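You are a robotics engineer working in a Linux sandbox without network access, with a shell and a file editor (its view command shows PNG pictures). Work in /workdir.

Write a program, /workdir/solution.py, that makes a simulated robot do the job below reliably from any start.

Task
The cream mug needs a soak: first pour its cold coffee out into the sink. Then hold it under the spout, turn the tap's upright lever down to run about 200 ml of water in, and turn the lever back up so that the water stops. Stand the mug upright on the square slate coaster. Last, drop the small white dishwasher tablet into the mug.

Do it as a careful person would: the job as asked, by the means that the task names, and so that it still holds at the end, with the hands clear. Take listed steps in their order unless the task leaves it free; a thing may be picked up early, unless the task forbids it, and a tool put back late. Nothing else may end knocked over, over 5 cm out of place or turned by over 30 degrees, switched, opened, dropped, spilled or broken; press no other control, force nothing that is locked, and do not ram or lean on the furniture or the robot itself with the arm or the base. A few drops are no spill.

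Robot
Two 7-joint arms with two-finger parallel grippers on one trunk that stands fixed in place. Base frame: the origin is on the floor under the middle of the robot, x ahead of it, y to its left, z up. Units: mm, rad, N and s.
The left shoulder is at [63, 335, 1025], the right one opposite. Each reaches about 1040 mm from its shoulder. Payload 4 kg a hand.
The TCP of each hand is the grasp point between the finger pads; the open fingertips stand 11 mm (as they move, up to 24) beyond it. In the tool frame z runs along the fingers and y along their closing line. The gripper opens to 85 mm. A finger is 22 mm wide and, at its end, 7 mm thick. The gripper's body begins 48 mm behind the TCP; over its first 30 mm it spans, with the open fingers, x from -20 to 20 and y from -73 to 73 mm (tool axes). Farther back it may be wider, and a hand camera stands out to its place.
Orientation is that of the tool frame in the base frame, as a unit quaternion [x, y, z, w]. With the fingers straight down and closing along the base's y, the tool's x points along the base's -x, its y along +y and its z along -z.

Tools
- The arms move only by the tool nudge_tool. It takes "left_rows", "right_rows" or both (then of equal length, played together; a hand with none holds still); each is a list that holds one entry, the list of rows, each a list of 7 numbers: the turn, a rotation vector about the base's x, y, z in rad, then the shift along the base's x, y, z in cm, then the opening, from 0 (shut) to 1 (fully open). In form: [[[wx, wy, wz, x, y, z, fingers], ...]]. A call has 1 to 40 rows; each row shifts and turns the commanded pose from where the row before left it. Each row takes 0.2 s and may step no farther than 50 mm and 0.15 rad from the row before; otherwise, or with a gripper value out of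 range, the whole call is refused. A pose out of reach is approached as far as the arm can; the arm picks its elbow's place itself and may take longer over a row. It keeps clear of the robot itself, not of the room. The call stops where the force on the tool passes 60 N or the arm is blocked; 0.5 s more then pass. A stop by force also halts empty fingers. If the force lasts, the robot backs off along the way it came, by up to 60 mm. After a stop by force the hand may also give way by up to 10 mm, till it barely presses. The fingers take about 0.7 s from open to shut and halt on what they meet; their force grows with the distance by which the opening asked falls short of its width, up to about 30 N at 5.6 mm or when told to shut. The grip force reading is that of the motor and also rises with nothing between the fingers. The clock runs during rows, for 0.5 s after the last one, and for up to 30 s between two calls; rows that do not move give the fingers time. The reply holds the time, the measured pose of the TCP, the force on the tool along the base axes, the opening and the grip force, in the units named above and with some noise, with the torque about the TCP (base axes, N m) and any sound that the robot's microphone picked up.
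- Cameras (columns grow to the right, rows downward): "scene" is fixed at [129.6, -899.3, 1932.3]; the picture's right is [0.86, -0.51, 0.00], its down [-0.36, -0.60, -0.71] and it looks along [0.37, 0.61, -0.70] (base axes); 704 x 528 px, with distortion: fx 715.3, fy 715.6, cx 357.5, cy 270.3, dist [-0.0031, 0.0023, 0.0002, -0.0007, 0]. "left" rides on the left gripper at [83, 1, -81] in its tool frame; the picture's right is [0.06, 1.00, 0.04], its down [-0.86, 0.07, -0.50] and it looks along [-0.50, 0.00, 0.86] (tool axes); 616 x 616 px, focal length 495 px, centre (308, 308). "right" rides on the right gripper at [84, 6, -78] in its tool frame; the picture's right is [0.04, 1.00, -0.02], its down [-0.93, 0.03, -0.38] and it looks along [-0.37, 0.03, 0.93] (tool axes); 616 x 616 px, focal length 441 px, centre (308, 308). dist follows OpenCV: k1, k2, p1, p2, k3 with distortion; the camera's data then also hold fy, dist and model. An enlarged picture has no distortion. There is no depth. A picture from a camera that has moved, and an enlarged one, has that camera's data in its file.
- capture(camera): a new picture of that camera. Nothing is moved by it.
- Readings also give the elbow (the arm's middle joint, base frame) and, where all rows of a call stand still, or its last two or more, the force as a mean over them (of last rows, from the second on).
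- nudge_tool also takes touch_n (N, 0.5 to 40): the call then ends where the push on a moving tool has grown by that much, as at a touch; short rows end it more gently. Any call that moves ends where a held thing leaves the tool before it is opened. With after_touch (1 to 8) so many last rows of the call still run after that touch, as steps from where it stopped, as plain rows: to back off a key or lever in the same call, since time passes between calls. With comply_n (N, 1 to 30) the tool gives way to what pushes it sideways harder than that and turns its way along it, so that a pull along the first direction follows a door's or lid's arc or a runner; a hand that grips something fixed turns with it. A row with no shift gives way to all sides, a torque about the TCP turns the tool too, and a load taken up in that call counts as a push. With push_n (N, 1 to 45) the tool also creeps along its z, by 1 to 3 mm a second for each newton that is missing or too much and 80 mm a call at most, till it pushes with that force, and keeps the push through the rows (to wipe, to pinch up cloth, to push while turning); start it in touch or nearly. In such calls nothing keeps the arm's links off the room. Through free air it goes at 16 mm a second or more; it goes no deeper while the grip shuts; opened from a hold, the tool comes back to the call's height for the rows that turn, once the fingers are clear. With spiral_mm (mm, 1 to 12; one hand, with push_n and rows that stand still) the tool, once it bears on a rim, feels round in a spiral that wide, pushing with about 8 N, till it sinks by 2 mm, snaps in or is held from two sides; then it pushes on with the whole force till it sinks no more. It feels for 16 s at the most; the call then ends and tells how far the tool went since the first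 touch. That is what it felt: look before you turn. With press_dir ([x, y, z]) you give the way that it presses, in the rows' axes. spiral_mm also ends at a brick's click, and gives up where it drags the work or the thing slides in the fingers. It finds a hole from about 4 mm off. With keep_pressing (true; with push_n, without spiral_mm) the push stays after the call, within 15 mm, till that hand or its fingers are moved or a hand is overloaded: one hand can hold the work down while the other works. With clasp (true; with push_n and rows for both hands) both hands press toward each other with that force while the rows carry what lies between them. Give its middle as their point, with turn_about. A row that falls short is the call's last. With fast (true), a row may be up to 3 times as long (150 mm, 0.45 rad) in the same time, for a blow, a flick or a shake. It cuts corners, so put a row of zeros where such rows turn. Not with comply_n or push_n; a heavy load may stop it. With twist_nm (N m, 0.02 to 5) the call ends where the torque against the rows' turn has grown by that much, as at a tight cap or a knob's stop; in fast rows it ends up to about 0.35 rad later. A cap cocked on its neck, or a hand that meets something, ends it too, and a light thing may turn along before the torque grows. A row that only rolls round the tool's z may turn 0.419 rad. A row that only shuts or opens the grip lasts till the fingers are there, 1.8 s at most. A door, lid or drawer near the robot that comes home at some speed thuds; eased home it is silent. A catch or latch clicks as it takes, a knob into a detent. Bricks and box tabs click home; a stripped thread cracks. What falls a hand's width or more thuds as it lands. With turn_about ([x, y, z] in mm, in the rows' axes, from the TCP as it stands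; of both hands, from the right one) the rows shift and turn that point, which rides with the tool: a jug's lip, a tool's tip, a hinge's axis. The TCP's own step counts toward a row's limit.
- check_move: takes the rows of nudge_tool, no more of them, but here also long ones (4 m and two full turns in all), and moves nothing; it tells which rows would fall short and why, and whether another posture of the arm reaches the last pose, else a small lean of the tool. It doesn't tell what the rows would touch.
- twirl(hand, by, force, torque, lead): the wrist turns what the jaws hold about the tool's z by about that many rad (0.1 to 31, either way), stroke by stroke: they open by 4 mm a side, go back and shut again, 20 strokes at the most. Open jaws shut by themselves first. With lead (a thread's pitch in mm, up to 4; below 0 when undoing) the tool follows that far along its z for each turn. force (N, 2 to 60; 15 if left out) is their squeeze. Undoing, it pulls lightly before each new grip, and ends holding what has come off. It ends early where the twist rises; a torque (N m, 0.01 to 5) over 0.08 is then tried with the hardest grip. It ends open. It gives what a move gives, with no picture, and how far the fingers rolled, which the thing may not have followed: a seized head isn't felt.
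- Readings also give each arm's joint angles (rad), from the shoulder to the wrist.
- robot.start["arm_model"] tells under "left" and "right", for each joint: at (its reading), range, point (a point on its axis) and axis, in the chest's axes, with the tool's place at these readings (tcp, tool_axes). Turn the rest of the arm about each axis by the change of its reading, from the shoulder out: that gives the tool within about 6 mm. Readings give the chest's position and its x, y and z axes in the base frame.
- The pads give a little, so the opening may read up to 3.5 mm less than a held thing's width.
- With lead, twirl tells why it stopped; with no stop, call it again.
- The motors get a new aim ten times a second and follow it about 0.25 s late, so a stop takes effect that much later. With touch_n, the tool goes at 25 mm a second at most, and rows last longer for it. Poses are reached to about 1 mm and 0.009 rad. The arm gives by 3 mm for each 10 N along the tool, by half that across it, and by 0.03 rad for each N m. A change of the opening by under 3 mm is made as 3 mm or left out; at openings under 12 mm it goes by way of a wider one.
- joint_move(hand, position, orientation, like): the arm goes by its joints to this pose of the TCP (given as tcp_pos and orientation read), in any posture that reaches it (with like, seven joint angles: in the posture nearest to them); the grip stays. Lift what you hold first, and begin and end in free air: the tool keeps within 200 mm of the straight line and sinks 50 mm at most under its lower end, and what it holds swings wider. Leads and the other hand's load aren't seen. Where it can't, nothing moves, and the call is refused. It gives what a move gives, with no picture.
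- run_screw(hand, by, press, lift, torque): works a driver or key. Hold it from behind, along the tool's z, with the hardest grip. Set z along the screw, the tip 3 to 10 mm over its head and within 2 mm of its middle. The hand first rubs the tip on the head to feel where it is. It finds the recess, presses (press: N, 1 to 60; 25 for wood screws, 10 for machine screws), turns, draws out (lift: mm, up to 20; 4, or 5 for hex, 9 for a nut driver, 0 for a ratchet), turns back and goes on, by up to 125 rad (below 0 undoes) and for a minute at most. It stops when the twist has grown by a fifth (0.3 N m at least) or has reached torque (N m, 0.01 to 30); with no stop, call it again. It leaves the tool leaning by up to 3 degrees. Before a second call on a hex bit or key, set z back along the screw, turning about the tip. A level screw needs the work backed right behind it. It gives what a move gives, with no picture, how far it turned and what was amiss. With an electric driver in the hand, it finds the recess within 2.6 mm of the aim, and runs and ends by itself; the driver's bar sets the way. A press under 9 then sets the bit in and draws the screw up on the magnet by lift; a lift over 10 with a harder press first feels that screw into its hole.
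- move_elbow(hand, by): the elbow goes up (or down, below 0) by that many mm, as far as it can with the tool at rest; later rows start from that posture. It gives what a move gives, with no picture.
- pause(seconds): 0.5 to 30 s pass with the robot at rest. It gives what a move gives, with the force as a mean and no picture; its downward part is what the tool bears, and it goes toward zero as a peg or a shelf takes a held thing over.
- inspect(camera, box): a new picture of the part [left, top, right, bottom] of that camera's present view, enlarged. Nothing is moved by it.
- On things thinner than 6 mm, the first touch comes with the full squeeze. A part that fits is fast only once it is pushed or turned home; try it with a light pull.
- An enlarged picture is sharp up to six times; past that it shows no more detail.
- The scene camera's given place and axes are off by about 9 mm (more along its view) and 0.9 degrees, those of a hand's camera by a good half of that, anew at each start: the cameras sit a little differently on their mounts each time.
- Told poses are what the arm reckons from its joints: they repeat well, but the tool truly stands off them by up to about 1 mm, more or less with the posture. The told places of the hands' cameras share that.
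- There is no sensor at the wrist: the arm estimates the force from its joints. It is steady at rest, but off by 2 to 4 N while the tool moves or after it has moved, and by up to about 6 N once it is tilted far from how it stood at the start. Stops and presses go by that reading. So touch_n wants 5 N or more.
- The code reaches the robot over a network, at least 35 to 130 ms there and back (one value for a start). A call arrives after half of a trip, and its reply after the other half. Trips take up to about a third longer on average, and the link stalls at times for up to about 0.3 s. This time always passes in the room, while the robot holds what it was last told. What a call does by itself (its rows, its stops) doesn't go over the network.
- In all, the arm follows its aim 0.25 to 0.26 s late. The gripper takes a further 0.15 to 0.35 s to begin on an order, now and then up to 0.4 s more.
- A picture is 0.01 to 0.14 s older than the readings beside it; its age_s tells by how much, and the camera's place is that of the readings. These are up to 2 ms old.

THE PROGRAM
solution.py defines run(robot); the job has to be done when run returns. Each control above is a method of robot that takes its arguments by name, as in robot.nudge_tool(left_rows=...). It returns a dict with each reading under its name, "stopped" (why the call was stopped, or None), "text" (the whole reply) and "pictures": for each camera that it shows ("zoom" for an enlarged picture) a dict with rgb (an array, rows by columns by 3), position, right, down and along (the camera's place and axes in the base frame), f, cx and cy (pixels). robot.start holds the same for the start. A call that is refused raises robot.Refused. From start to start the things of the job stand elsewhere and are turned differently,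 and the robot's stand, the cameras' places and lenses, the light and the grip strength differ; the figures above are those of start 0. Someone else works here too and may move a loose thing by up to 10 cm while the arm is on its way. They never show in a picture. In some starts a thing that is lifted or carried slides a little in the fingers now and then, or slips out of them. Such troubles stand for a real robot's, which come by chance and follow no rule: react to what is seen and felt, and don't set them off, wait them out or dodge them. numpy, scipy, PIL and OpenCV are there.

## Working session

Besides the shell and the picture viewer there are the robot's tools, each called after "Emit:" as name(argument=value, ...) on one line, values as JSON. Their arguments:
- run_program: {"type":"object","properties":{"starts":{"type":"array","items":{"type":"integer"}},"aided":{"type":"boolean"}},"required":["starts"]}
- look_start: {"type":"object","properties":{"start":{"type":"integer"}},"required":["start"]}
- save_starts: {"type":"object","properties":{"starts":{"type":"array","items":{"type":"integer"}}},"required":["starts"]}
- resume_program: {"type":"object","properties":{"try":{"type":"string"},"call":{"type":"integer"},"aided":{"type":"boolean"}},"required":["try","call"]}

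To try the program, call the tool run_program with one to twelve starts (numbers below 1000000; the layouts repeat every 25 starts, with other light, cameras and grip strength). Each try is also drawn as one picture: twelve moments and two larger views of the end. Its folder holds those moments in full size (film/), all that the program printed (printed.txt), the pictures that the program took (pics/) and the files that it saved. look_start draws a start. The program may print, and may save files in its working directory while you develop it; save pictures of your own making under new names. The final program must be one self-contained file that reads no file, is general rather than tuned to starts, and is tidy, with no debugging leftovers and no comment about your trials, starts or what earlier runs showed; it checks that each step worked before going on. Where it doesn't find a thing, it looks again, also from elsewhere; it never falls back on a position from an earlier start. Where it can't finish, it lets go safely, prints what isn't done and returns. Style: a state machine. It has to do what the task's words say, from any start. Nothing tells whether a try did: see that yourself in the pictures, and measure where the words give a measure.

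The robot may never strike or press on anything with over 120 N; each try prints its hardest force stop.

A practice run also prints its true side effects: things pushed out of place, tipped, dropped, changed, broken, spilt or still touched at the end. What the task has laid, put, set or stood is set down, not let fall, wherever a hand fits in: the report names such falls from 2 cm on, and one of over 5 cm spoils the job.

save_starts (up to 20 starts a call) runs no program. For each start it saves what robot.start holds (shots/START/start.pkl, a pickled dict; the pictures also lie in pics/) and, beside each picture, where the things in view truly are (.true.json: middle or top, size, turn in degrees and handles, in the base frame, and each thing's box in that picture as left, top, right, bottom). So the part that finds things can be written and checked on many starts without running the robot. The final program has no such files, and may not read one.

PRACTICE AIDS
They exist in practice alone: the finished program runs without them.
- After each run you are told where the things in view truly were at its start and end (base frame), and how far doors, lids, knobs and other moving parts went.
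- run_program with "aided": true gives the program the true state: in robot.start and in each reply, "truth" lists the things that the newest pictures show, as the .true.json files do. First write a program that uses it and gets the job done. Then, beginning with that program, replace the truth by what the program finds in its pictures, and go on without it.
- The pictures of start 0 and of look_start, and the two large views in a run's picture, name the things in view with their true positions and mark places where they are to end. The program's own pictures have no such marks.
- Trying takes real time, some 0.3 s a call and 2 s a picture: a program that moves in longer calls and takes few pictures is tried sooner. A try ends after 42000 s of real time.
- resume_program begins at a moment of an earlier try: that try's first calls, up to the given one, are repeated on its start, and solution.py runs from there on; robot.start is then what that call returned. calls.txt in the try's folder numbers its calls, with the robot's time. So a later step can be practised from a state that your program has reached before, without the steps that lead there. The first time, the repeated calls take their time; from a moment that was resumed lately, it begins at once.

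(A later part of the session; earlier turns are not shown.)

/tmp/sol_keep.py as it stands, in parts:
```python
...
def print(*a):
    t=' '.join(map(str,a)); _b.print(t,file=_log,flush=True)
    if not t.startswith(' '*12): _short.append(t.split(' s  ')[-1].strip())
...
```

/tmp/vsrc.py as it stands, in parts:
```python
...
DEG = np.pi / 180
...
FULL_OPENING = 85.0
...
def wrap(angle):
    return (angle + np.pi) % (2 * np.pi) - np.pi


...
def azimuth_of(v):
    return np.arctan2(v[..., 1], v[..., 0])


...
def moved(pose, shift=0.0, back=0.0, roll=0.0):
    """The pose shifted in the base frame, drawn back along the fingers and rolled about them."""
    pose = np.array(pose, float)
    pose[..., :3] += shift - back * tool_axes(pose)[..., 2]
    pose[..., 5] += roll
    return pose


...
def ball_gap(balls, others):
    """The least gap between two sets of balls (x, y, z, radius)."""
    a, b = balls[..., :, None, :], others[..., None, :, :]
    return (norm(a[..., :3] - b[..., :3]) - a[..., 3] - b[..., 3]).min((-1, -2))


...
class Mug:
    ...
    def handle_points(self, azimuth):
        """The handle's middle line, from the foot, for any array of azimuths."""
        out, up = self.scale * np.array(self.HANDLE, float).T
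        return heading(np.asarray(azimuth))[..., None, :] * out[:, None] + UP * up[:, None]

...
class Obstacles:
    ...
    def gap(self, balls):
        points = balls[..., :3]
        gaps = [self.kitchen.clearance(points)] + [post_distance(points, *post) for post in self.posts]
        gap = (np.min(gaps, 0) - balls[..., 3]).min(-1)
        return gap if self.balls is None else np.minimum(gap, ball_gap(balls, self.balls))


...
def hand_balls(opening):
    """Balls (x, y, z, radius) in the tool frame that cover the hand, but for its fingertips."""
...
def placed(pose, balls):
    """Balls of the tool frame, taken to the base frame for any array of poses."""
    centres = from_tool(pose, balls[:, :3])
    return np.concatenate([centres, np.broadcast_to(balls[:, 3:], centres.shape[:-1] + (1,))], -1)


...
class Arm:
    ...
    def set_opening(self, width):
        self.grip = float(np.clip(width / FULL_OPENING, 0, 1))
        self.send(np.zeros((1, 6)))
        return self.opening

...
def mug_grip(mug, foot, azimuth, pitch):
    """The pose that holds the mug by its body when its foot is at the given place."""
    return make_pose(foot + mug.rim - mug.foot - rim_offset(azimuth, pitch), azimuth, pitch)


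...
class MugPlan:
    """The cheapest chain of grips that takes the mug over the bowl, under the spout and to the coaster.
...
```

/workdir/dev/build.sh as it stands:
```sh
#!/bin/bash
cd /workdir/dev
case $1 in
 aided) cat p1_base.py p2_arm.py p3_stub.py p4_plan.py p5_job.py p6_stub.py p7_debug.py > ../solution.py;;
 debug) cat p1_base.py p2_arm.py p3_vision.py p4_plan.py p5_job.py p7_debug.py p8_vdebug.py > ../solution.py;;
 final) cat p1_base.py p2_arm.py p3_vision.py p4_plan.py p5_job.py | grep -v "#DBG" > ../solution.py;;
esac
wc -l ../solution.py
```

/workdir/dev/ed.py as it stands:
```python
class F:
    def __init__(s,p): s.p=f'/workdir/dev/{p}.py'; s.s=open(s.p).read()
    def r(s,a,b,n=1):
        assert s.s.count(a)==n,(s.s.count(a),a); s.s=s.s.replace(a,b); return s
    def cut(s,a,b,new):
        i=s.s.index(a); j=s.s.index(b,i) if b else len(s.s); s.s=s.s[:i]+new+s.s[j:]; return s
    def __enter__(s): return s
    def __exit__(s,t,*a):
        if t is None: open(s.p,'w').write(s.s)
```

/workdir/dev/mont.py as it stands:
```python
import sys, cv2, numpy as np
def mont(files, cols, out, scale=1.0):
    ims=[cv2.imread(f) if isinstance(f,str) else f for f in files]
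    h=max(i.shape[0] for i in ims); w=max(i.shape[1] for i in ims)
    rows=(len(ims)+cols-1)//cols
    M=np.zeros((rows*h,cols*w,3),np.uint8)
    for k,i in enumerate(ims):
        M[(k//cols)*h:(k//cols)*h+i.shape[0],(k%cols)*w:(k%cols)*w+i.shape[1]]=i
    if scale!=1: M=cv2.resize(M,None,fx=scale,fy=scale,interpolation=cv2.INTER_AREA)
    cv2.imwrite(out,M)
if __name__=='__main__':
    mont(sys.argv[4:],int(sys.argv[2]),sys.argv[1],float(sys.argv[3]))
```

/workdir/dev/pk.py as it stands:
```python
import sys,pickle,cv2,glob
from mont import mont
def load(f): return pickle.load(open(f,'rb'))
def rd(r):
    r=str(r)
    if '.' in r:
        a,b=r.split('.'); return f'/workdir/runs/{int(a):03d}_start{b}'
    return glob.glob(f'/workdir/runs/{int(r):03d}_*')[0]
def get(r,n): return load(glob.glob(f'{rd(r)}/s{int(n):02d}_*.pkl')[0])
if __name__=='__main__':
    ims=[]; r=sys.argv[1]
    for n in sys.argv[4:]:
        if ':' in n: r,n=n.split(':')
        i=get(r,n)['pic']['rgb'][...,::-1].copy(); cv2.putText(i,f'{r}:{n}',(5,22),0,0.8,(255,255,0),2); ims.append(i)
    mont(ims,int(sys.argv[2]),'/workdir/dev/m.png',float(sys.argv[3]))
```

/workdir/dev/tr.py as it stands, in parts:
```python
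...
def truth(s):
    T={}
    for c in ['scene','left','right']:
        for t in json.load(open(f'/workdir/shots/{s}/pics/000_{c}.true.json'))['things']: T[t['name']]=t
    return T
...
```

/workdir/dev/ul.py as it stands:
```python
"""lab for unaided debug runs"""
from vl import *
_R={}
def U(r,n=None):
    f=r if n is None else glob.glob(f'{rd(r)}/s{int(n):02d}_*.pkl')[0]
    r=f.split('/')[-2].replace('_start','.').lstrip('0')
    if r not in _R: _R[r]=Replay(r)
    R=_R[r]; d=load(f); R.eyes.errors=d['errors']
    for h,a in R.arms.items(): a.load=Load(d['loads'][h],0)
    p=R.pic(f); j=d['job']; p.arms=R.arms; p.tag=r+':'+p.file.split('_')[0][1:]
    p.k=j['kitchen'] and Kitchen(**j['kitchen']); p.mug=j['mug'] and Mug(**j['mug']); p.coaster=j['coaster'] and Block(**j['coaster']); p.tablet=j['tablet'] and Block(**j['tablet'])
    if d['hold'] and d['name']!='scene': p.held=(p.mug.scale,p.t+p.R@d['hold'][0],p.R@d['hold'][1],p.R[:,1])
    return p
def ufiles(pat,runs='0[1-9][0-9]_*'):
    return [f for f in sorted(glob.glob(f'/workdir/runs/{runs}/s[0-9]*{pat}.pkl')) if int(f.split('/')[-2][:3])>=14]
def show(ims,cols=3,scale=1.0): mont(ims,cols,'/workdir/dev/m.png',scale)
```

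```bash
cd /workdir/dev && sed -n 470,901p p5_job.py
```

```text
            raise Setback("the mug has left the fingers")
        arm, hold = self.hold.arm, self.hold
        picture = self.eyes.snap(arm.name)
        inside = look_into_held(picture, self.mug.scale, arm.tcp + arm.axes @ hold.rim, arm.axes @ hold.axis,
                                arm.axes[:, 1])
        hold.rim, hold.axis = (inside.rim - arm.tcp) @ arm.axes, inside.axis @ arm.axes
        grip = hold.corrected(mug_grip(self.mug, np.zeros(3), 0.0, hold.planned_pitch))
        arm.load = replace(arm.load, balls=mug_balls(self.mug, grip, hold.handle, CARRY - LIFT))
        return inside

    def carry_mug(self):
        self.watch_hold()
        if self.hold.is_poor or not self.plan.can_act(self.contents, self.hold.grip, self.hold.turn):
            return State.SET_DOWN
        return State.POUR if self.contents is Contents.SLOPS else State.FILL

    def pour(self):
        hold, arm = self.hold, self.hold.arm
        ways = pours(arm, self.mug, hold.pitch, hold.handle, self.obstacles())
        pose, tipped = self.travel(((arm, way[1], (way[2], way[1]), way[1:]) for way in ways), "over the bowl")
        self.watch_hold()
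        if hold.is_poor:
            return State.SET_DOWN
        arm.go(tipped, pace=(10.0, 0.075))
        self.link.call("pause", seconds=2.5)
        arm.go(pose, pace=Arm.BRISK)
        inside = self.watch_hold()
        if inside.is_dark or (inside.volume or 0) > 50:
            raise Setback("the mug is not empty yet")
        self.contents, self.water = Contents.NOTHING, 0.0
        return State.CARRY_MUG

    def take_lever(self, arm, grips, alone):
        """Goes to the lever, sees just where it is, and grips it."""
        def options():
            for grip in grips:
                pulled = lever_pose(self.kitchen, grip, LEVER_ANGLE, LEVER_ANGLE)
                near = moved(grip, back=STAND_OFF)
                pushed = lever_pose(self.kitchen, grip, LEVER_PUSH, 0.0)
                yield arm, self.hover_pose(arm, near), (near, grip, pulled, pushed), grip

        arm.open_to(LEVER_OPENING)
        grip = self.travel(options(), "to the lever", alone)
        pictures = [self.eyes.snap(arm.name)]
        viewpoint = moved(grip, back=STAND_OFF)
        arm.go(viewpoint)
        pictures.append(self.eyes.snap(arm.name))
        seen = find_lever(pictures, self.kitchen, 45 * DEG if self.tap_hand else 0.0)
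        if not seen:
            raise Setback("the lever is not to be seen")
        shift, angle = seen
        grip = moved(lever_pose(self.kitchen, grip, angle, angle), shift)
        arm.go(moved(grip, back=36))
        if arm.feel(grip, 10):
            raise Setback("the hand met something on its way round the lever")
        self.lever = Lever(arm, replace(self.kitchen, origin=self.kitchen.origin + shift), viewpoint, pictures[-1],
                           self.tap_hand and self.lever)
        self.lever.seize(angle)
        if not self.lever.is_held:
            arm.set_opening(LEVER_OPENING)
            raise Setback("the fingers missed the lever")

    def leave_lever(self):
        """Lets the lever go and sees that it stands as it did at first."""
        lever, self.tap_hand = self.lever, self.lever.arm
        lever.let_go()
        turn = lever_turn(lever.upright_view, self.eyes.snap(lever.arm.name), lever.kitchen)
        note('lever turn', round(turn / DEG, 1)) #DBG
        if turn > (0.9 + 0.4 * lever.regrips) * DEG:
            raise Setback("the lever is not quite upright")
        self.tap_hand = None

    def run_water(self, target, watched):
        """Opens the tap and shuts it as the mug gets to the target; a held mug is watched meanwhile."""
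        lever, amount = self.lever, target - self.water
        before = lever.swept(self.link.clock) if lever.log else 0.0
        self.tap_hand, flows = lever.arm, [self.flow]
        lever.open(np.clip(amount / (5 * self.flow), 6 * DEG, 15 * DEG))
        for _ in range(40):
            began = self.link.clock
            seen = self.watch_hold().volume if watched else None
            swept = lever.swept(self.link.clock) - before
            if seen is not None and max(seen - self.water, self.flow * swept) > 55:
                flows.append((seen - self.water) / swept)
                self.flow = np.clip(np.median(flows), 45, 250)
            lever.arm.send(np.zeros((1, 6)))
            left = amount / self.flow - (lever.swept(self.link.clock) - before) - lever.closing_sweep()
            wait = left / max(lever.angle, 2 * DEG)
            if wait < self.link.clock - began + 0.7:
                time.sleep(float(max(wait, 0)))
                break
        lever.shut()
        return lever.swept(self.link.clock) - before

    def judge_water(self, seen, added=0.0):
        """Takes in a reading of the mug, after about so much more has run."""
        before, self.water = self.water, self.water + added if seen is None else seen * (seen > 50)
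        print(f"          the mug holds {self.water:.0f} ml")
        # In a brimful mug there is no waterline to see, so a reading that falls means too much as well.
        if self.water > WATER_MOST or self.water < before + added / 4 - 30:
            self.contents = Contents.SLOPS
        elif self.water >= WATER_LEAST:
            self.contents = Contents.WATER

    def fill(self):
        hold, holder = self.hold, self.hold.arm
        holder.load = replace(holder.load, mass=Contents.WATER.value)
        setups = self.plan.setups[hold.grip]
        holds = list({tuple(pose): pose for _, pose, _ in setups}.values())
        pose = self.travel(((holder, hold.corrected(pose), (), pose) for pose in holds), "under the spout")
        self.judge_water(self.watch_hold().volume)
        if self.contents is not Contents.NOTHING or hold.is_poor:
            return State.CARRY_MUG
        self.take_lever(self.other(holder), [grip for _, p, grip in setups if np.array_equal(p, pose)], False)
        for _ in range(3):
            if self.contents is Contents.NOTHING:
                self.watch_hold()
                if norm(hold.corrected(pose)[:3] - holder.tcp) > 6 or abs(hold.pitch - holder.pose[4]) > 5 * DEG:
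                    holder.follow(holder.straight([hold.corrected(pose)], Arm.SLOW))
                swept = self.run_water(WATER_ML, watched=True)
                self.judge_water(self.watch_hold().volume, self.flow * swept)
        self.leave_lever()
        if (self.watch_hold().volume or 0) > self.water + 20:
            self.tap_hand, self.contents = self.other(holder), Contents.NOTHING
            raise Setback("the water still runs")
        return State.CARRY_MUG

    def gauge_standing_mug(self):
        picture = self.look_at(self.mug.rim, 330, 35 * DEG)
        self.mug = self.locate(find_mug, "mug", [picture], self.mug)
        return look_into_standing(picture, self.mug).volume

    def is_under_spout(self):
        return self.mug is not None and norm((self.mug.foot - self.kitchen.point(Kitchen.OUTLET))[:2]) < 20

    def fill_standing(self):
        levers = [(cost, self.arms[hand], grip) for hand in HANDS for grip, cost in zip(*self.plan.levers[hand])]
        if not levers:
            raise Setback("neither hand reaches the lever")
        arm = min(levers, key=lambda lever: lever[0])[1]
        print("          the hands can't reach spout and lever at once, so the mug stands under the spout")
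        self.take_lever(arm, self.plan.levers[arm.name][0][:12], True)
        # No camera watches the water here, so a first part tells the flow for the rest.
        before, swept = self.water, self.run_water(min(WATER_ML, self.water + 130), watched=False)
        self.leave_lever()
        self.judge_water(self.gauge_standing_mug(), self.flow * swept)
        if self.water > before + 60:
            self.flow = np.clip((self.water - before) / swept, 45, 250)
        return State.FILL_STANDING if self.contents is Contents.NOTHING and self.is_under_spout() else State.PICK_MUG

    def stand_mug(self, puts, wary=False):
        """Stands the held mug on the first of these (spot, azimuth) that it gets to; returns that spot.

        If wary it looks once more from there, and returns None if things have been moved.
        """
        hold, arm = self.hold, self.hold.arm

        def options():
            for spot, azimuth in puts:
                pose = mug_grip(self.mug, self.plan.spots[spot], azimuth, hold.planned_pitch)
                down = hold.corrected(pose)
                above = moved(down, CARRY * UP)
                yield arm, arm.drawn_in(above, arm.load.mass), (above, down, moved(down, back=STAND_OFF)), (spot, pose)

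        spot, pose = self.travel(options(), "to stand the mug down")
        self.watch_hold()
        if wary and spot != MugPlan.BOWL and self.notice_moves(arm.name, "scene"):
            print("          things are not where they were seen before")
            return None
        down = hold.corrected(pose)
        if arm.overload(down, arm.load.mass) > 0:
            arm.brace(self.kitchen.top + 150)
        arm.go(moved(down, LIFT * UP), pace=Arm.SLOW)
        self.lower_mug(self.plan.spots[spot][2], pose[3] + hold.handle, 14 if spot == MugPlan.BOWL else 6)
        return spot

    def lower_mug(self, level, handle, doubt):
        """Lowers the mug until it touches, at about this level, and lets it go."""
        hold, arm = self.hold, self.hold.arm

        def clearance():
            return (arm.tcp + arm.axes @ hold.rim - self.mug.rim + self.mug.foot)[2] - level

        touched = clearance() > doubt + 5 and arm.feel(moved(arm.pose, (doubt + 3 - clearance()) * UP), 12)
        if touched:
            self.watch_hold()
            if clearance() > doubt + 5:
                arm.go(moved(arm.pose, LIFT * UP), pace=Arm.SLOW)
                raise Setback("the mug met something on its way down")
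        else:
            arm.follow(arm.straight([moved(arm.pose, -(clearance() + doubt) * UP)], (1.6, 0.03)), touch_n=7)
        self.has_fallen = False
        self.mug = replace(self.mug, foot=np.append((arm.tcp + arm.axes @ hold.rim)[:2], level), handle=handle)
        self.let_mug_go()
        self.withdraw(arm)

    def let_mug_go(self):
        arm, self.hold = self.hold.arm, None
        arm.load = NO_LOAD
        arm.set_opening(FULL_OPENING)

    def set_down(self):
        hold, arm = self.hold, self.hold.arm
        self.park(self.other(arm))
        self.notice_moves("scene")
        self.plan = MugPlan(self.arms, self.mug, self.coaster, self.obstacles())
        puts = self.plan.puts(self.contents, hold.grip, hold.turn, leeway=1 + self.setbacks)
        spot = self.stand_mug(puts or self.plan.refuges(hold.grip, hold.turn), wary=hold.doubts < 3)
        if spot is None:
            hold.doubts += 1
            return State.SET_DOWN
        if spot == MugPlan.COASTER:
            return State.CHECK_MUG
        self.mug = self.see_mug(arm.name)
        return State.FILL_STANDING if spot == MugPlan.BOWL and self.is_under_spout() else State.PICK_MUG

    def check_mug(self):
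        """Sees that the mug stands on the coaster and, once the tablet is dropped, that it lies inside."""
        picture = self.look_at((self.mug.foot + self.mug.rim) / 2, 270, (50 + 10 * (self.setbacks % 3)) * DEG)
        before, self.mug = self.mug, self.grounded(self.locate(find_mug, "mug", [picture], self.mug))
        if not self.on_coaster or norm(self.mug.foot - before.foot) > 5:
            self.coaster = self.locate(find_coaster, "coaster", [picture], self.coaster)
        self.on_coaster = not self.has_fallen and norm((self.mug.foot - self.coaster.top)[:2]) < 12
        volume = look_into_standing(picture, self.mug).volume
        if not self.tablet_dropped:
            if self.has_fallen and (volume or self.water) < self.water - 25:
                self.contents = Contents.NOTHING
            self.water = volume or self.water
        elif not self.tablet_in:
            self.tablet_in = holds_tablet(picture, self.mug) or (volume or 0) > self.water + 16
            if not self.tablet_in:
                self.tablet = self.locate(find_tablet, "tablet")
                self.tablet_dropped = False
        if not self.on_coaster:
            return State.PICK_MUG
        return State.DONE if self.tablet_in else State.PICK_TABLET

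    def tablet_drops(self, arm, middle):
        """(cost, pose) that have the held tablet at the mug's mouth, best first. Deeper in, the fingers could wedge."""
        turn, pitch, height = combinations(np.arange(-60, 61, 20) * DEG, np.arange(5, 86, 10) * DEG, (5, 14, 26))
        poses = make_pose(self.mug.rim + height[:, None] * UP, arm.bearing(self.mug.rim) + turn, pitch)
        poses = moved(poses, -tool_axes(poses) @ middle)
        costs = np.max([arm.strain(p, self.obstacles(), 45.0) for p in (poses, moved(poses, 35 * UP))], 0)
        costs = np.where(height > 26 - 36 * pitch, costs + height / 30, np.inf)
        return [(costs[i], poses[i]) for i, in best(costs, 10)]

    def tablet_picks(self):
        """(cost, arm, grip, width), best first; a hand that can't take it on to the mug comes last."""
        grips, widths, skews = tablet_grips(self.tablet)
        obstacles, picks = self.obstacles(without=[self.tablet]), []
        obstacles.posts += [(top - 3 * UP, radius) for top, radius in self.coaster.posts()]
        for arm in self.arms.values():
            onward = min((cost for cost, _ in self.tablet_drops(arm, np.array([0, 0, 18.0]))), default=10.0)
            # Low things are covered generously, and the hand feels its way, so at need it may come closer to them.
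            costs = np.min([np.max([arm.strain(poses, obstacles.trimmed(trim), 62.0) + trim / 3 for poses in (
                grips, moved(grips, back=STAND_OFF), moved(grips, LIFT * UP))], 0) for trim in (0, 8, 16, 24)], 0)
            costs += onward + 0.5 * np.cos(grips[:, 4]) + widths / 60 + (skews / (12 * DEG)) ** 2
            picks += [(costs[i], arm, grips[i], widths[i]) for i, in best(costs, 8)]
        return sorted(picks, key=lambda pick: pick[0])

    def pick_tablet(self):
        self.tablet = self.tablet or self.locate(find_tablet, "tablet")

        def options():
            for _, arm, grip, width in self.tablet_picks():
                near = moved(grip, back=STAND_OFF)
                yield arm, self.hover_pose(arm, near), (near, grip, moved(grip, LIFT * UP)), (arm, grip, width)

        arm, grip, width = self.travel(options(), "to the tablet")
        arm.open_to(FULL_OPENING)
        planned, hover = self.tablet, arm.pose
        for close in (False, True):
            self.tablet = self.see(find_tablet, [self.eyes.snap(arm.name)], self.tablet)
            if not self.tablet or norm((self.tablet.top - planned.top)[:2]) > 14:
                print("          the tablet is not where it was seen before")
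                if close:
                    arm.go(hover)
                return State.PICK_TABLET
            grips, widths, _ = tablet_grips(self.tablet)
            same = np.argmin(np.abs(wrap(grips[:, 3:5] - grip[3:5])).sum(1) + np.abs(widths - width) / 30)
            grip, width = grips[same], widths[same]
            if close:
                arm.set_opening(width + 24)
            arm.go(moved(grip, back=24 if close else STAND_OFF))
        if arm.feel(grip, 8):
            if norm(arm.tcp - grip[:3]) > 7:
                raise Setback("the hand met something on its way round the tablet")
            arm.go(moved(arm.pose, 3 * UP))
        held = arm.set_opening(0)
        if not min(self.tablet.size[:2]) - 6 < held < width + 6:
            raise Setback(f"the fingers shut to {held:.0f} mm, which is not the tablet's width")
        self.tablet_hold = arm, (self.tablet.top - UP * self.tablet.size[2] / 2 - arm.tcp) @ arm.axes
        arm.load = Load(np.array([[*self.tablet_hold[1], 22.0]]), 0.0)
        arm.go(moved(grip, LIFT * UP), pace=Arm.SLOW)
        return State.DROP_TABLET

    def has_tablet(self):
        return self.tablet_hold[0].grip == 0 and self.tablet_hold[0].opening > 9

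    def let_tablet_go(self, gap):
        arm, self.tablet_hold = self.tablet_hold[0], None
        arm.load = NO_LOAD
        arm.set_opening(arm.opening + gap)

    def lay_tablet(self, spots):
        """Lays the held tablet on the first of these spots that the hand gets to."""
        arm, middle = self.tablet_hold
        poses = [make_pose(spot + UP * self.tablet.size[2] / 2, arm.bearing(spot), arm.pose[4]) for spot in spots]
        poses = [moved(pose, -tool_axes(pose) @ middle) for pose in poses]
        azimuth = arm.pose[3]
        spot, pose = self.travel(((arm, moved(pose, LIFT * UP), (pose,), (spot, pose))
                                  for spot, pose in zip(spots, poses)), "to lay the tablet down")
        arm.feel(pose, 7)
        self.let_tablet_go(20)
        self.tablet = replace(self.tablet, top=spot + UP * self.tablet.size[2], yaw=self.tablet.yaw + pose[3] - azimuth)
        self.withdraw(arm)
        arm.set_opening(FULL_OPENING)

    def drop_tablet(self):
        arm, middle = self.tablet_hold
        if not self.has_tablet():
            raise Setback("the tablet has left the fingers")
        drops = self.tablet_drops(arm, middle)
        if not drops:
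            # Out of this hand's reach: hand it over by way of a spot that is near both shoulders.
            spots = MugPlan.free_spots(self.mug, self.coaster, self.obstacles())
            self.lay_tablet(sorted(spots, key=lambda spot: max(norm(spot - a.shoulder) for a in self.arms.values())))
            return State.PICK_TABLET
        pose = self.travel(((arm, moved(pose, 35 * UP), (pose,), pose) for _, pose in drops), "over the mug")
        if not self.has_tablet():
            raise Setback("the tablet has left the fingers")
        mug = self.see_mug(arm.name, "scene")
        if mug and norm((mug.foot - self.mug.foot)[:2]) > 10:
            print("          the mug is not where it was seen before")
            self.mug = mug
            return State.DROP_TABLET
        if arm.feel(pose, 7) and self.has_tablet():
            raise Setback("the hand met something over the mug")
        self.let_tablet_go(9)
        self.tablet_dropped = True
        arm.go(moved(pose, 35 * UP), pace=Arm.SLOW)
        arm.set_opening(FULL_OPENING)
        return State.CHECK_MUG

    def secure_tap(self):
        """Shuts the tap if it may be running; the water then has to be gauged anew."""
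        if self.tap_hand and self.contents is Contents.WATER:
            self.contents = Contents.NOTHING
        if self.tap_hand and not self.lever.is_held:
            obstacles = self.obstacles(self.tap_hand)
            self.take_lever(self.tap_hand, lever_grips(self.tap_hand, obstacles)[0][:12], self.hold is None)
        if self.lever and self.lever.is_held:
            try:
                self.lever.shut()
            finally:
                self.leave_lever()

    def free_hands(self):
        """Forgets what has left the fingers, and draws the empty hands back and opens them."""
        if self.hold and not self.has_mug():
            self.let_mug_go()
            self.mug, self.has_fallen = None, True
        if self.tablet_hold and not self.has_tablet():
            self.tablet_dropped = norm((self.tablet_hold[0].tcp - self.mug.rim)[:2]) < 70
            self.let_tablet_go(20)
            self.tablet = None
        busy = [self.hold and self.hold.arm, self.tablet_hold and self.tablet_hold[0]]
        for arm in self.arms.values():
            if arm not in busy and arm.name not in self.parked:
                if arm.grip == 0:
                    arm.set_opening(arm.opening + 20)
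                if arm.tcp[2] < self.kitchen.top + 160:
                    self.withdraw(arm)
                self.park(arm)
            if arm not in busy:
                arm.open_to(FULL_OPENING)

    def recover_hold(self):
        """Rights the held mug; if the arm doesn't get away with it, stands it back to take it in another way."""
        hold, arm = self.hold, self.hold.arm
        hold.setbacks += 1
        if abs(arm.pose[5]) > 0.01:
            arm.go(moved(arm.pose, roll=-arm.pose[5]))
        if hold.setbacks < 2 or norm((arm.tcp + arm.axes @ hold.rim - self.mug.foot)[:2]) > 20:
            return State.CARRY_MUG
        self.shunned.append(hold.grip)
        self.lower_mug(self.mug.foot[2], arm.pose[3] + hold.handle, 14)
        return State.PICK_MUG

    def recover(self):
        if not self.surveyed:
            return State.SURVEY
        self.secure_tap()
        self.free_hands()
        if self.hold:
            return self.recover_hold()
        if self.tablet_hold:
            return State.DROP_TABLET
        self.mug = self.mug or self.locate(find_mug, "mug")
        if self.contents is Contents.WATER and self.mug.foot[2] > self.kitchen.top - 50:
            return State.CHECK_MUG
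        if self.contents is Contents.NOTHING and self.is_under_spout():
            self.judge_water(self.gauge_standing_mug())
        return State.FILL_STANDING if self.contents is Contents.NOTHING and self.is_under_spout() else State.PICK_MUG

    def put_all_down(self):
        if self.hold:
            self.stand_mug(self.plan.refuges(self.hold.grip, self.hold.turn))
        if self.tablet_hold:
            spots = MugPlan.free_spots(self.mug, self.coaster, self.obstacles())
            self.lay_tablet(sorted(spots, key=lambda spot: norm(spot - self.tablet_hold[0].tcp)))

    def finish(self):
        """Leaves the tap shut and the hands empty and clear, and says what isn't done."""
        if self.surveyed:
            for step in (self.secure_tap, self.free_hands, self.put_all_down, self.free_hands):
                try:
                    step()
                except Setback as setback:
                    print(f"          {setback}")
        undone = [step for step, done in (
            ("pouring the mug out", self.contents is not Contents.SLOPS),
            ("running the water in", self.contents is Contents.WATER),
            ("shutting the tap", self.tap_hand is None),
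            ("standing the mug on the coaster", self.on_coaster),
            ("dropping the tablet in", self.tablet_in),
            ("clearing the hands", len(self.parked) == len(HANDS))) if not done]
        print("Not done: " + "; ".join(undone) if undone else "The job is done.")


def run(robot):
    Job(robot).run()
```

```bash
cd /workdir/runs/025_start133 && sed -n 1,200p log.txt | grep -n "PICK_MUG" | head; awk '/PICK_MUG/{c++} c>=1 && c<=2' log.txt | cut -c1-220 | head -70; sed -n 38,50p calls.txt | cut -c1-250
```

```text
23:  70.2 s  PICK_MUG
31: 118.6 s  PICK_MUG
39: 154.8 s  PICK_MUG
47: 190.6 s  PICK_MUG
125: 318.3 s  PICK_MUG
  70.2 s  PICK_MUG
            to the mug: left #0/12 at [-195. -148.  186.] az -67 pitch 30 err 1.6 q [-0.2  0.6 -0.9  1.7 -0.9  0.2  1.5]
               . snap 10 left pick_mug-see_mug
               . mug True [(26, 0.8, array([-139., -273.,   -0.])), (-17, 0.22, array([-162., -245.,   -0.]))]
               . snap 11 left pick_mug-see_mug
               . mug True [(23, 0.77, array([-140., -272.,    0.])), (-7, 0.11, array([-170., -235.,   -0.]))]
          the fingers shut to 83 mm, which is not the mug's width
  99.7 s  RECOVER
 118.6 s  PICK_MUG
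            to the mug: left #0/12 at [-194. -150.  186.] az -67 pitch 30 err 1.5 q [-0.2  0.6 -0.9  1.7 -0.7  0.1  1.3]
               . snap 12 left pick_mug-see_mug
               . mug True [(26, 0.8, array([-133., -279.,   -0.])), (-17, 0.22, array([-167., -241.,   -0.]))]
               . snap 13 left pick_mug-see_mug
               . mug True [(23, 0.78, array([-134., -279.,    0.])), (-7, 0.1, array([-166., -242.,    0.]))]
          the fingers shut to 82 mm, which is not the mug's width
 137.0 s  RECOVER
38 118.6 s joint_move
39 126.0 s nudge_tool
40 126.1 s capture
41 128.4 s nudge_tool
42 128.5 s capture
43 130.0 s nudge_tool
44 133.8 s nudge_tool
45 135.7 s nudge_tool
46 137.0 s nudge_tool
47 138.8 s nudge_tool
48 143.9 s nudge_tool
49 148.8 s nudge_tool
50 154.8 s joint_move
```

```bash
cd /workdir/dev && sed -n 39,62p ../runs/025_start133/log.txt | cut -c1-200; tail -2 ../runs/025_start133/log.txt; python3 - <<'EOF'
from ul import *
for n in (10,11,13,15,17,18):
    p=U('25.133',n); print(n,p.mug, load(glob.glob(f'{rd("25.133")}/s{n:02d}_*.pkl')[0])['state']['left_opening'])
print([t for t in truth(8) if t['name']=='mug'] if isinstance(truth(8),list) else truth(8)['mug'])
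EOF
python3 pk.py 25.133 3 0.8 10 11 13 15 17 18
```

```text
 154.8 s  PICK_MUG
            to the mug: left #0/12 at [-185. -156.  187.] az -67 pitch 30 err 2.0 q [-0.2  0.6 -1.   1.7 -0.4  0.1  1.1]
               . snap 14 left pick_mug-see_mug
               . mug True [(26, 0.8, array([-127., -286.,   -0.])), (-16, 0.23, array([-123., -305.,   -0.]))]
               . snap 15 left pick_mug-see_mug
               . mug True [(23, 0.78, array([-127., -286.,    0.])), (-15, 0.17, array([-157., -266.,    0.]))]
          the fingers shut to 83 mm, which is not the mug's width
 172.8 s  RECOVER
 190.6 s  PICK_MUG
            to the mug: left #0/12 at [-180. -163.  186.] az -67 pitch 30 err 1.1 q [-0.2  0.6 -1.   1.7 -0.3  0.1  1. ]
               . snap 16 left pick_mug-see_mug
               . mug True [(28, 0.83, array([-121., -291.,   -0.])), (-19, 0.18, array([ -98., -316.,    0.]))]
               . snap 17 left pick_mug-see_mug
               . mug True [(25, 0.8, array([-121., -291.,    0.])), (-15, 0.18, array([-151., -271.,   -0.]))]
               . snap 18 left pick_mug-watch_hold
               . inside 0.95 0.92 [-5.5 -1.6  0.7] [-0.5  0.5] 80 1.04
               . snap 19 left pick_mug-watch_hold
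               . inside 0.95 0.93 [-0.4  0.2  0.3] [0.1 0.1] 80 1.04
               . snap 20 left pick_mug-watch_hold
               . inside 0.94 0.9 [ 0.4 -0.1 -0.4] [0.1 0.5] 75 1.04
 212.9 s  CARRY_MUG
               . snap 21 left carry_mug-watch_hold
               . inside 0.95 0.91 [-0.1  0.2 -0.3] [-0.1 -0.4] 80 1.05
 212.9 s  POUR
The job is done.
               . kitchen [761.1 104.  895.7] 6.58200939788482 0.9872697160310793
10 Mug(foot=array([ 655. , -177.9,  895.7]), handle=np.float64(2.6179938779914944), scale=np.float64(0.9872697160310793)) 85.3
11 Mug(foot=array([ 655.9, -179.2,  895.7]), handle=np.float64(2.6179938779914944), scale=np.float64(0.9872697160310793)) 85.3
13 Mug(foot=array([ 662.1, -185.1,  895.7]), handle=np.float64(2.6179938779914944), scale=np.float64(0.9872697160310793)) 85.3
15 Mug(foot=array([ 668.7, -191.2,  895.7]), handle=np.float64(2.6179938779914944), scale=np.float64(0.9872697160310793)) 85.3
17 Mug(foot=array([ 675.2, -195.5,  895.7]), handle=np.float64(2.5656340004316642), scale=np.float64(0.9872697160310793)) 85.3
18 Mug(foot=array([ 674.9, -195. ,  895.7]), handle=np.float64(2.5656340004316642), scale=np.float64(0.9872697160310793)) 79.5
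{'name': 'mug', 'centre': [639.0, -170.0, 942.0], 'size': [114.0, 77.0, 94.0], 'yaw': 151.0, 'tilt': 0, 'foot_top_z': [895.0, 989.0], 'handles': [[593.0, -144.0, 950.0]], 'box': [264, 486, 353, 616]}
```

View /workdir/dev/m.png

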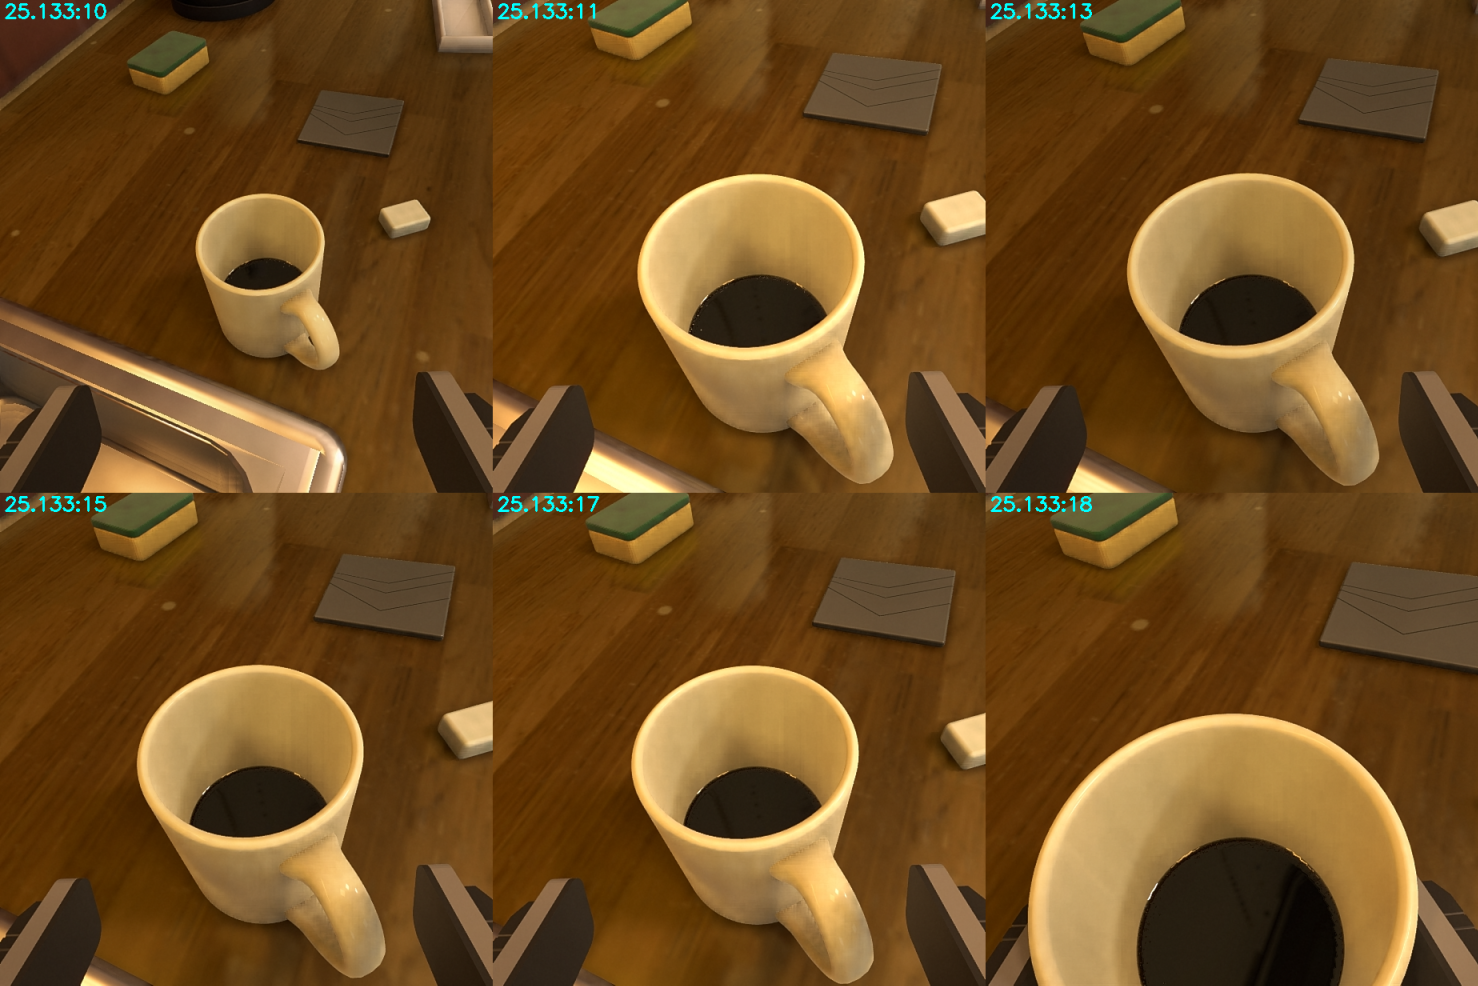

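```bash
cd /workdir/dev && cat > h1.py <<'EOF'
from ul import *
np.set_printoptions(linewidth=220)
mug=Mug(np.zeros(3),0,0.987); T=np.arange(0,19)*10*DEG
tips=[(0,y,z,10) for y in (-47,47) for z in (-8,4)]
kn=[(x,s*y,z,7) for x in (-13,0,13) for s in (-1,1) for y,z in np.linspace((46,-36),(13,-84),7)]
print('turn     ',(T/DEG).round().astype(int))
for pitch in MugPlan.PITCHES:
  for extra in (tips,tips+kn):
    grip=mug_grip(mug,np.zeros(3),0.0,pitch)
    way=np.vstack([placed(moved(grip,back=b),np.vstack([hand_balls(85.),extra])) for b in (0,20,40)])
    h=mug.handle_points(T); gap=ball_gap(np.concatenate([h,np.full(h.shape[:-1]+(1,),7.0)],-1),way)
    print(f'pitch {pitch/DEG:3.0f}',gap.round().astype(int))
EOF
python3 h1.py; grep -h "fingers shut to" ../runs/0[12]*/log.txt | sort | uniq -c
python3 - <<'EOF'
import sys; sys.path.insert(0,'/workdir/dev')
from ul import *
# per first watch_hold after a pick: pitch, handle turn, opening, rim shift
for d in sorted(glob.glob('/workdir/runs/0[12]*')):
    if int(d.split('/')[-1][:3])<20: continue
    fs=sorted(glob.glob(d+'/s*.pkl'),key=lambda f:(len(f.split('/')[-1].split('_')[0]),f))
    for a,b in zip(fs,fs[1:]):
        if 'pick_mug-see_mug' in a and 'pick_mug-watch_hold' in b:
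            x=load(b); h=x['name']; R=Rotation.from_quat(x['state'][h+'_orientation']).as_matrix()
            az=azimuth_of(R[:,0]+R[:,2]); m=x['job']['mug']
            print(d[-12:],f"pitch {np.arcsin(-R[2,2])/DEG:3.0f} turn {abs(wrap(m['handle']-az))/DEG:4.0f} w-d {x['state'][h+'_opening']-78*m['scale']:5.1f}")
EOF
```

```text
turn      [  0  10  20  30  40  50  60  70  80  90 100 110 120 130 140 150 160 170 180]
pitch  10 [ 51  45  40  34  28  22  16  11   7   5   2  -7 -18 -11 -12  -7 -13 -16 -23]
pitch  10 [ 51  45  40  34  28  22  16  11   7   5   2  -7 -18 -11 -12  -7 -13 -16 -23]
pitch  20 [ 49  44  38  32  25  19  13   8   4   2  -2  -8 -15 -10 -11  -6 -10 -15 -20]
pitch  20 [ 49  44  38  32  25  19  13   8   4   2  -2  -8 -15 -10 -11  -7 -10 -15 -20]
pitch  30 [ 48  42  36  29  23  16   9   2  -3  -5 -11 -11 -14  -9  -1   6   2  -4  -6]
pitch  30 [ 48  42  36  29  23  16   9   2  -3  -5 -11 -11 -14  -9  -7  -3   2  -4  -6]
pitch  45 [ 48  43  36  30  23  17  10   3  -2  -7 -13 -11  -7  -2   6  14  12   9   7]
pitch  45 [ 48  43  36  30  23  17  10   3  -2  -7 -13 -11  -7  -7  -2   3   9   9   7]
pitch  60 [ 49  43  37  31  24  17  11   4  -2  -9 -14  -9  -2   5  12  19  23  21  21]
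pitch  60 [ 49  43  37  31  24  17  11   4  -2  -9 -14  -9  -2   0   6  13  20  21  21]
pitch  75 [ 50  44  38  32  25  18  11   4  -4 -11 -13  -6   1   8  16  23  30  32  31]
pitch  75 [ 50  44  38  32  25  18  11   4  -4 -11 -13  -6   1   8  15  21  27  32  31]
pitch  90 [ 45  43  37  30  23  16   9   1  -6 -12 -11  -4   3  11  18  25  32  39  42]
pitch  90 [ 45  43  37  30  23  16   9   1  -6 -12 -11  -4   3  11  18  25  32  39  42]
      4           the fingers shut to 0 mm, which is not the tablet's width
      1           the fingers shut to 82 mm, which is not the mug's width
      2           the fingers shut to 83 mm, which is not the mug's width
020_start101 pitch  20 turn    3 w-d  -1.5
020_start101 pitch  20 turn   22 w-d  -0.7
020_start108 pitch  30 turn  150 w-d  -0.8
020_start108 pitch  20 turn   44 w-d   0.4
020_start109 pitch  45 turn   13 w-d  -0.1
020_start109 pitch  60 turn    6 w-d  -0.1
020_start110 pitch  60 turn  150 w-d   0.4
020_start110 pitch  20 turn   28 w-d  -0.3
020_start110 pitch  20 turn   30 w-d  -0.3
020_start111 pitch  45 turn   46 w-d   0.0
020_start111 pitch  45 turn   34 w-d   0.2
020_start112 pitch  45 turn   15 w-d   0.3
020_start112 pitch  60 turn    4 w-d  -0.0
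022_start115 pitch  30 turn   14 w-d   0.7
022_start115 pitch  20 turn   12 w-d   0.5
022_start116 pitch  45 turn  150 w-d  -1.1
022_start116 pitch  45 turn  153 w-d  -1.8
022_start116 pitch  45 turn  155 w-d  -1.8
022_start116 pitch  20 turn   74 w-d  -1.4
022_start117 pitch  20 turn   43 w-d   0.1
022_start117 pitch  30 turn    3 w-d  -0.7
022_start118 pitch  60 turn  152 w-d  -0.2
022_start118 pitch  20 turn   40 w-d   0.7
022_start119 pitch  20 turn   31 w-d  -0.4
022_start119 pitch  30 turn   24 w-d  -0.8
022_start119 pitch  30 turn   18 w-d   0.3
022_start119 pitch  20 turn    5 w-d  -0.4
022_start120 pitch  20 turn    2 w-d  -1.7
022_start120 pitch  20 turn   18 w-d  -0.5
023_start105 pitch  45 turn   28 w-d  -0.9
023_start105 pitch  60 turn    4 w-d  -0.4
023_start105 pitch  60 turn    0 w-d  -1.6
023_start113 pitch  30 turn  149 w-d   4.7
023_start113 pitch  20 turn   62 w-d  -0.2
023_start113 pitch  20 turn    9 w-d  -0.5
023_start116 pitch  45 turn  150 w-d  -0.6
023_start116 pitch  45 turn  155 w-d  -1.8
023_start121 pitch  75 turn  164 w-d   1.1
023_start121 pitch  30 turn   34 w-d   1.1
023_start121 pitch  30 turn   24 w-d  -0.7
023_start122 pitch  75 turn  163 w-d   0.8
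023_start122 pitch  30 turn   24 w-d  -0.3
023_start122 pitch  19 turn   25 w-d  -1.0
023_start123 pitch  45 turn   16 w-d   0.4
023_start123 pitch  60 turn   23 w-d  -0.8
023_start124 pitch  45 turn  150 w-d  -0.5
023_start124 pitch  60 turn  166 w-d  -0.2
024_start115 pitch  20 turn   17 w-d   0.5
024_start115 pitch  20 turn   15 w-d  -0.5
024_start122 pitch  75 turn  164 w-d   0.7
024_start122 pitch  30 turn   33 w-d   0.3
024_start122 pitch  20 turn   28 w-d  -1.1
024_start125 pitch  30 turn    3 w-d   0.0
024_start125 pitch  20 turn   22 w-d  -0.7
024_start125 pitch  30 turn   21 w-d   0.0
024_start126 pitch  30 turn    0 w-d   1.4
024_start126 pitch  30 turn    8 w-d   2.5
024_start126 pitch  19 turn   11 w-d   2.5
024_start127 pitch  20 turn   20 w-d  -0.0
024_start127 pitch  20 turn   31 w-d  -0.3
024_start127 pitch  20 turn   31 w-d  -1.0
024_start128 pitch  20 turn    0 w-d  -2.1
024_start128 pitch  20 turn   21 w-d  -0.3
025_start129 pitch  20 turn   38 w-d   0.1
025_start129 pitch  20 turn   41 w-d   0.1
025_start129 pitch  20 turn   70 w-d   0.1
025_start129 pitch  30 turn    6 w-d  -0.2
025_start130 pitch  45 turn   18 w-d   0.6
025_start130 pitch  60 turn   29 w-d  -0.5
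025_start131 pitch  45 turn  152 w-d  -0.2
025_start131 pitch  60 turn  161 w-d   0.6
025_start132 pitch  10 turn   84 w-d   0.0
025_start132 pitch  60 turn    3 w-d   0.0
025_start132 pitch  45 turn   12 w-d   1.1
025_start133 pitch  30 turn  153 w-d   2.5
025_start133 pitch  60 turn  165 w-d   0.7
025_start134 pitch  45 turn   13 w-d   1.1
025_start134 pitch  60 turn   15 w-d   1.1
```

```bash
cd /workdir/dev && python3 - <<'EOF'
from ed import F
with F('p4_plan') as f:
    f.r('''        tips = [(0, y, z, 10) for y in (-47, 47) for z in (-8, 4)]
''','''        tips = [(0, y, z, 10) for y in (-47, 47) for z in (-8, 4)]
        knuckles = [(x, side * y, z, 4.5) for x in (-13, 13) for side in (-1, 1) for y, z in ((43, -40), (35, -52))]
        open_hand = np.vstack([hand_balls(FULL_OPENING), tips, knuckles])
''')
    f.r('''            hand_way = np.vstack([placed(moved(grip, back=back), np.vstack([hand_balls(FULL_OPENING), tips]))
                                  for back in (0, 20, 40)])
''','''            hand_way = np.vstack([placed(moved(grip, back=back), open_hand) for back in (0, 20, 40)])
''')
with F('p5_job') as f:
    f.r('''        if abs(width - 2 * self.mug.radius) > 5:
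            arm.set_opening(FULL_OPENING)
''','''        if abs(width - 2 * self.mug.radius) > 4:
            self.shunned += [grip] if width > 2 * self.mug.radius else []
            arm.set_opening(FULL_OPENING)
''')
EOF
sed -i 's/^kn=.*/kn=[(x, side * y, z, 4.5) for x in (-13, 13) for side in (-1, 1) for y, z in ((43, -40), (35, -52))]/' h1.py; ./build.sh debug; python3 h1.py | awk 'NR%2==1'; cat mk2.sh; (time ./mk2.sh "range(25)") 2>&1 | tail -32 | cut -c1-200
```

```text
2563 ../solution.py
turn      [  0  10  20  30  40  50  60  70  80  90 100 110 120 130 140 150 160 170 180]
pitch  10 [ 51  45  40  34  28  22  16  11   7   5   2  -7 -18 -11 -12  -7 -13 -16 -23]
pitch  20 [ 49  44  38  32  25  19  13   8   4   2  -2  -8 -15 -10 -11  -6 -10 -15 -20]
pitch  30 [ 48  42  36  29  23  16   9   2  -3  -5 -11 -11 -14  -9  -4  -1   2  -4  -6]
pitch  45 [ 48  43  36  30  23  17  10   3  -2  -7 -13 -11  -7  -2   0   6  12   9   7]
pitch  60 [ 49  43  37  31  24  17  11   4  -2  -9 -14  -9  -2   5   9  15  22  21  21]
pitch  75 [ 50  44  38  32  25  18  11   4  -4 -11 -13  -6   1   8  16  23  30  32  31]
pitch  90 [ 45  43  37  30  23  16   9   1  -6 -12 -11  -4   3  11  18  25  32  39  42]
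#!/bin/bash
cd /workdir/dev; export OMP_NUM_THREADS=1
timeout 570 python3 mock.py "list($1)[0::2]" > /tmp/m1.txt 2>&1 & timeout 570 python3 mock.py "list($1)[1::2]" > /tmp/m2.txt 2>&1; wait
cat /tmp/m1.txt /tmp/m2.txt | sort -n | cut -c1-230
0 yaw 1 t 251 cpu 10 picks 3 jm 4 br 0 M 3071 gap 27 short 0 water 184 right az 40 pitch 0   The job is done. []
1 yaw -1 t 251 cpu 10 picks 3 jm 4 br 1 M 3204 gap 11 short 0 water 183 right az 40 pitch 0   The job is done. []
2 yaw -2 t 255 cpu 15 picks 3 jm 5 br 0 M 3066 gap 28 short 0 water 182 right az 43 pitch 0   The job is done. []
3 yaw 6 t 254 cpu 8 picks 3 jm 5 br 0 M 3263 gap 27 short 0 water 182 right az 28 pitch 0   The job is done. []
4 yaw 2 t 317 cpu 18 picks 4 jm 6 br 0 M 3245 gap 27 short 1 water 184 right az 37 pitch 0   The job is done. []
5 yaw 40 t 294 cpu 15 picks 3 jm 5 br 1 M 3205 gap 19 short 0 water 202 left az 40 pitch 0  STAND The job is done. []
6 yaw 43 t 268 cpu 7 picks 3 jm 3 br 0 M 2881 gap 27 short 0 water 201 left az 40 pitch 0  STAND The job is done. []
7 yaw 47 t 334 cpu 12 picks 4 jm 5 br 1 M 2953 gap 16 short 0 water 202 left az 31 pitch 0  STAND The job is done. []
8 yaw 7 t 293 cpu 14 picks 4 jm 6 br 0 M 3269 gap 27 short 0 water 184 right az 31 pitch 0   The job is done. []
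9 yaw 43 t 266 cpu 7 picks 3 jm 3 br 0 M 2831 gap 24 short 0 water 201 left az 40 pitch 0  STAND The job is done. []
10 yaw -2 t 315 cpu 25 picks 4 jm 5 br 0 M 3021 gap 21 short 0 water 182 right az 43 pitch 0   The job is done. []
11 yaw 49 t 323 cpu 17 picks 3 jm 6 br 1 M 2853 gap 26 short 0 water 201 left az 43 pitch 0  STAND The job is done. []
12 yaw -38 t 256 cpu 13 picks 3 jm 4 br 1 M 2329 gap 20 short 0 water 200 right az 43 pitch 0  STAND The job is done. []
13 yaw -5 t 312 cpu 18 picks 4 jm 4 br 1 M 3044 gap 5 short 0 water 182 right az 43 pitch 0   The job is done. []
14 yaw 1 t 270 cpu 16 picks 3 jm 7 br 0 M 3116 gap 27 short 0 water 182 right az 40 pitch 0   The job is done. []
15 yaw 6 t 243 cpu 7 picks 3 jm 4 br 0 M 3267 gap 27 short 0 water 182 right az 31 pitch 0   The job is done. []
16 yaw 41 t 297 cpu 12 picks 3 jm 5 br 1 M 2982 gap 24 short 0 water 201 left az 34 pitch 0  STAND The job is done. []
17 yaw 1 t 258 cpu 13 picks 3 jm 4 br 0 M 3243 gap 22 short 0 water 184 right az 37 pitch 0   The job is done. []
18 yaw 5 t 247 cpu 13 picks 3 jm 3 br 1 M 3198 gap 18 short 0 water 182 right az 34 pitch 0   The job is done. []
19 yaw 3 t 314 cpu 20 picks 4 jm 5 br 0 M 3098 gap 24 short 0 water 184 right az 43 pitch 0   The job is done. []
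20 yaw -7 t 283 cpu 16 picks 3 jm 7 br 0 M 3038 gap 20 short 0 water 183 right az 46 pitch 0   The job is done. []
21 yaw 5 t 293 cpu 18 picks 4 jm 4 br 0 M 3118 gap 26 short 0 water 184 right az 40 pitch 0   The job is done. []
22 yaw 1 t 321 cpu 23 picks 4 jm 5 br 0 M 3016 gap 26 short 0 water 184 right az 43 pitch 0   The job is done. []
23 yaw 52 t 294 cpu 11 picks 3 jm 5 br 0 M 2605 gap 14 short 0 water 202 left az 43 pitch 5  STAND The job is done. []
24 yaw 43 t 293 cpu 22 picks 3 jm 4 br 1 M 3125 gap 24 short 0 water 202 left az 34 pitch 0  STAND The job is done. []

real	3m25.093s
user	5m26.814s
sys	0m27.406s
```

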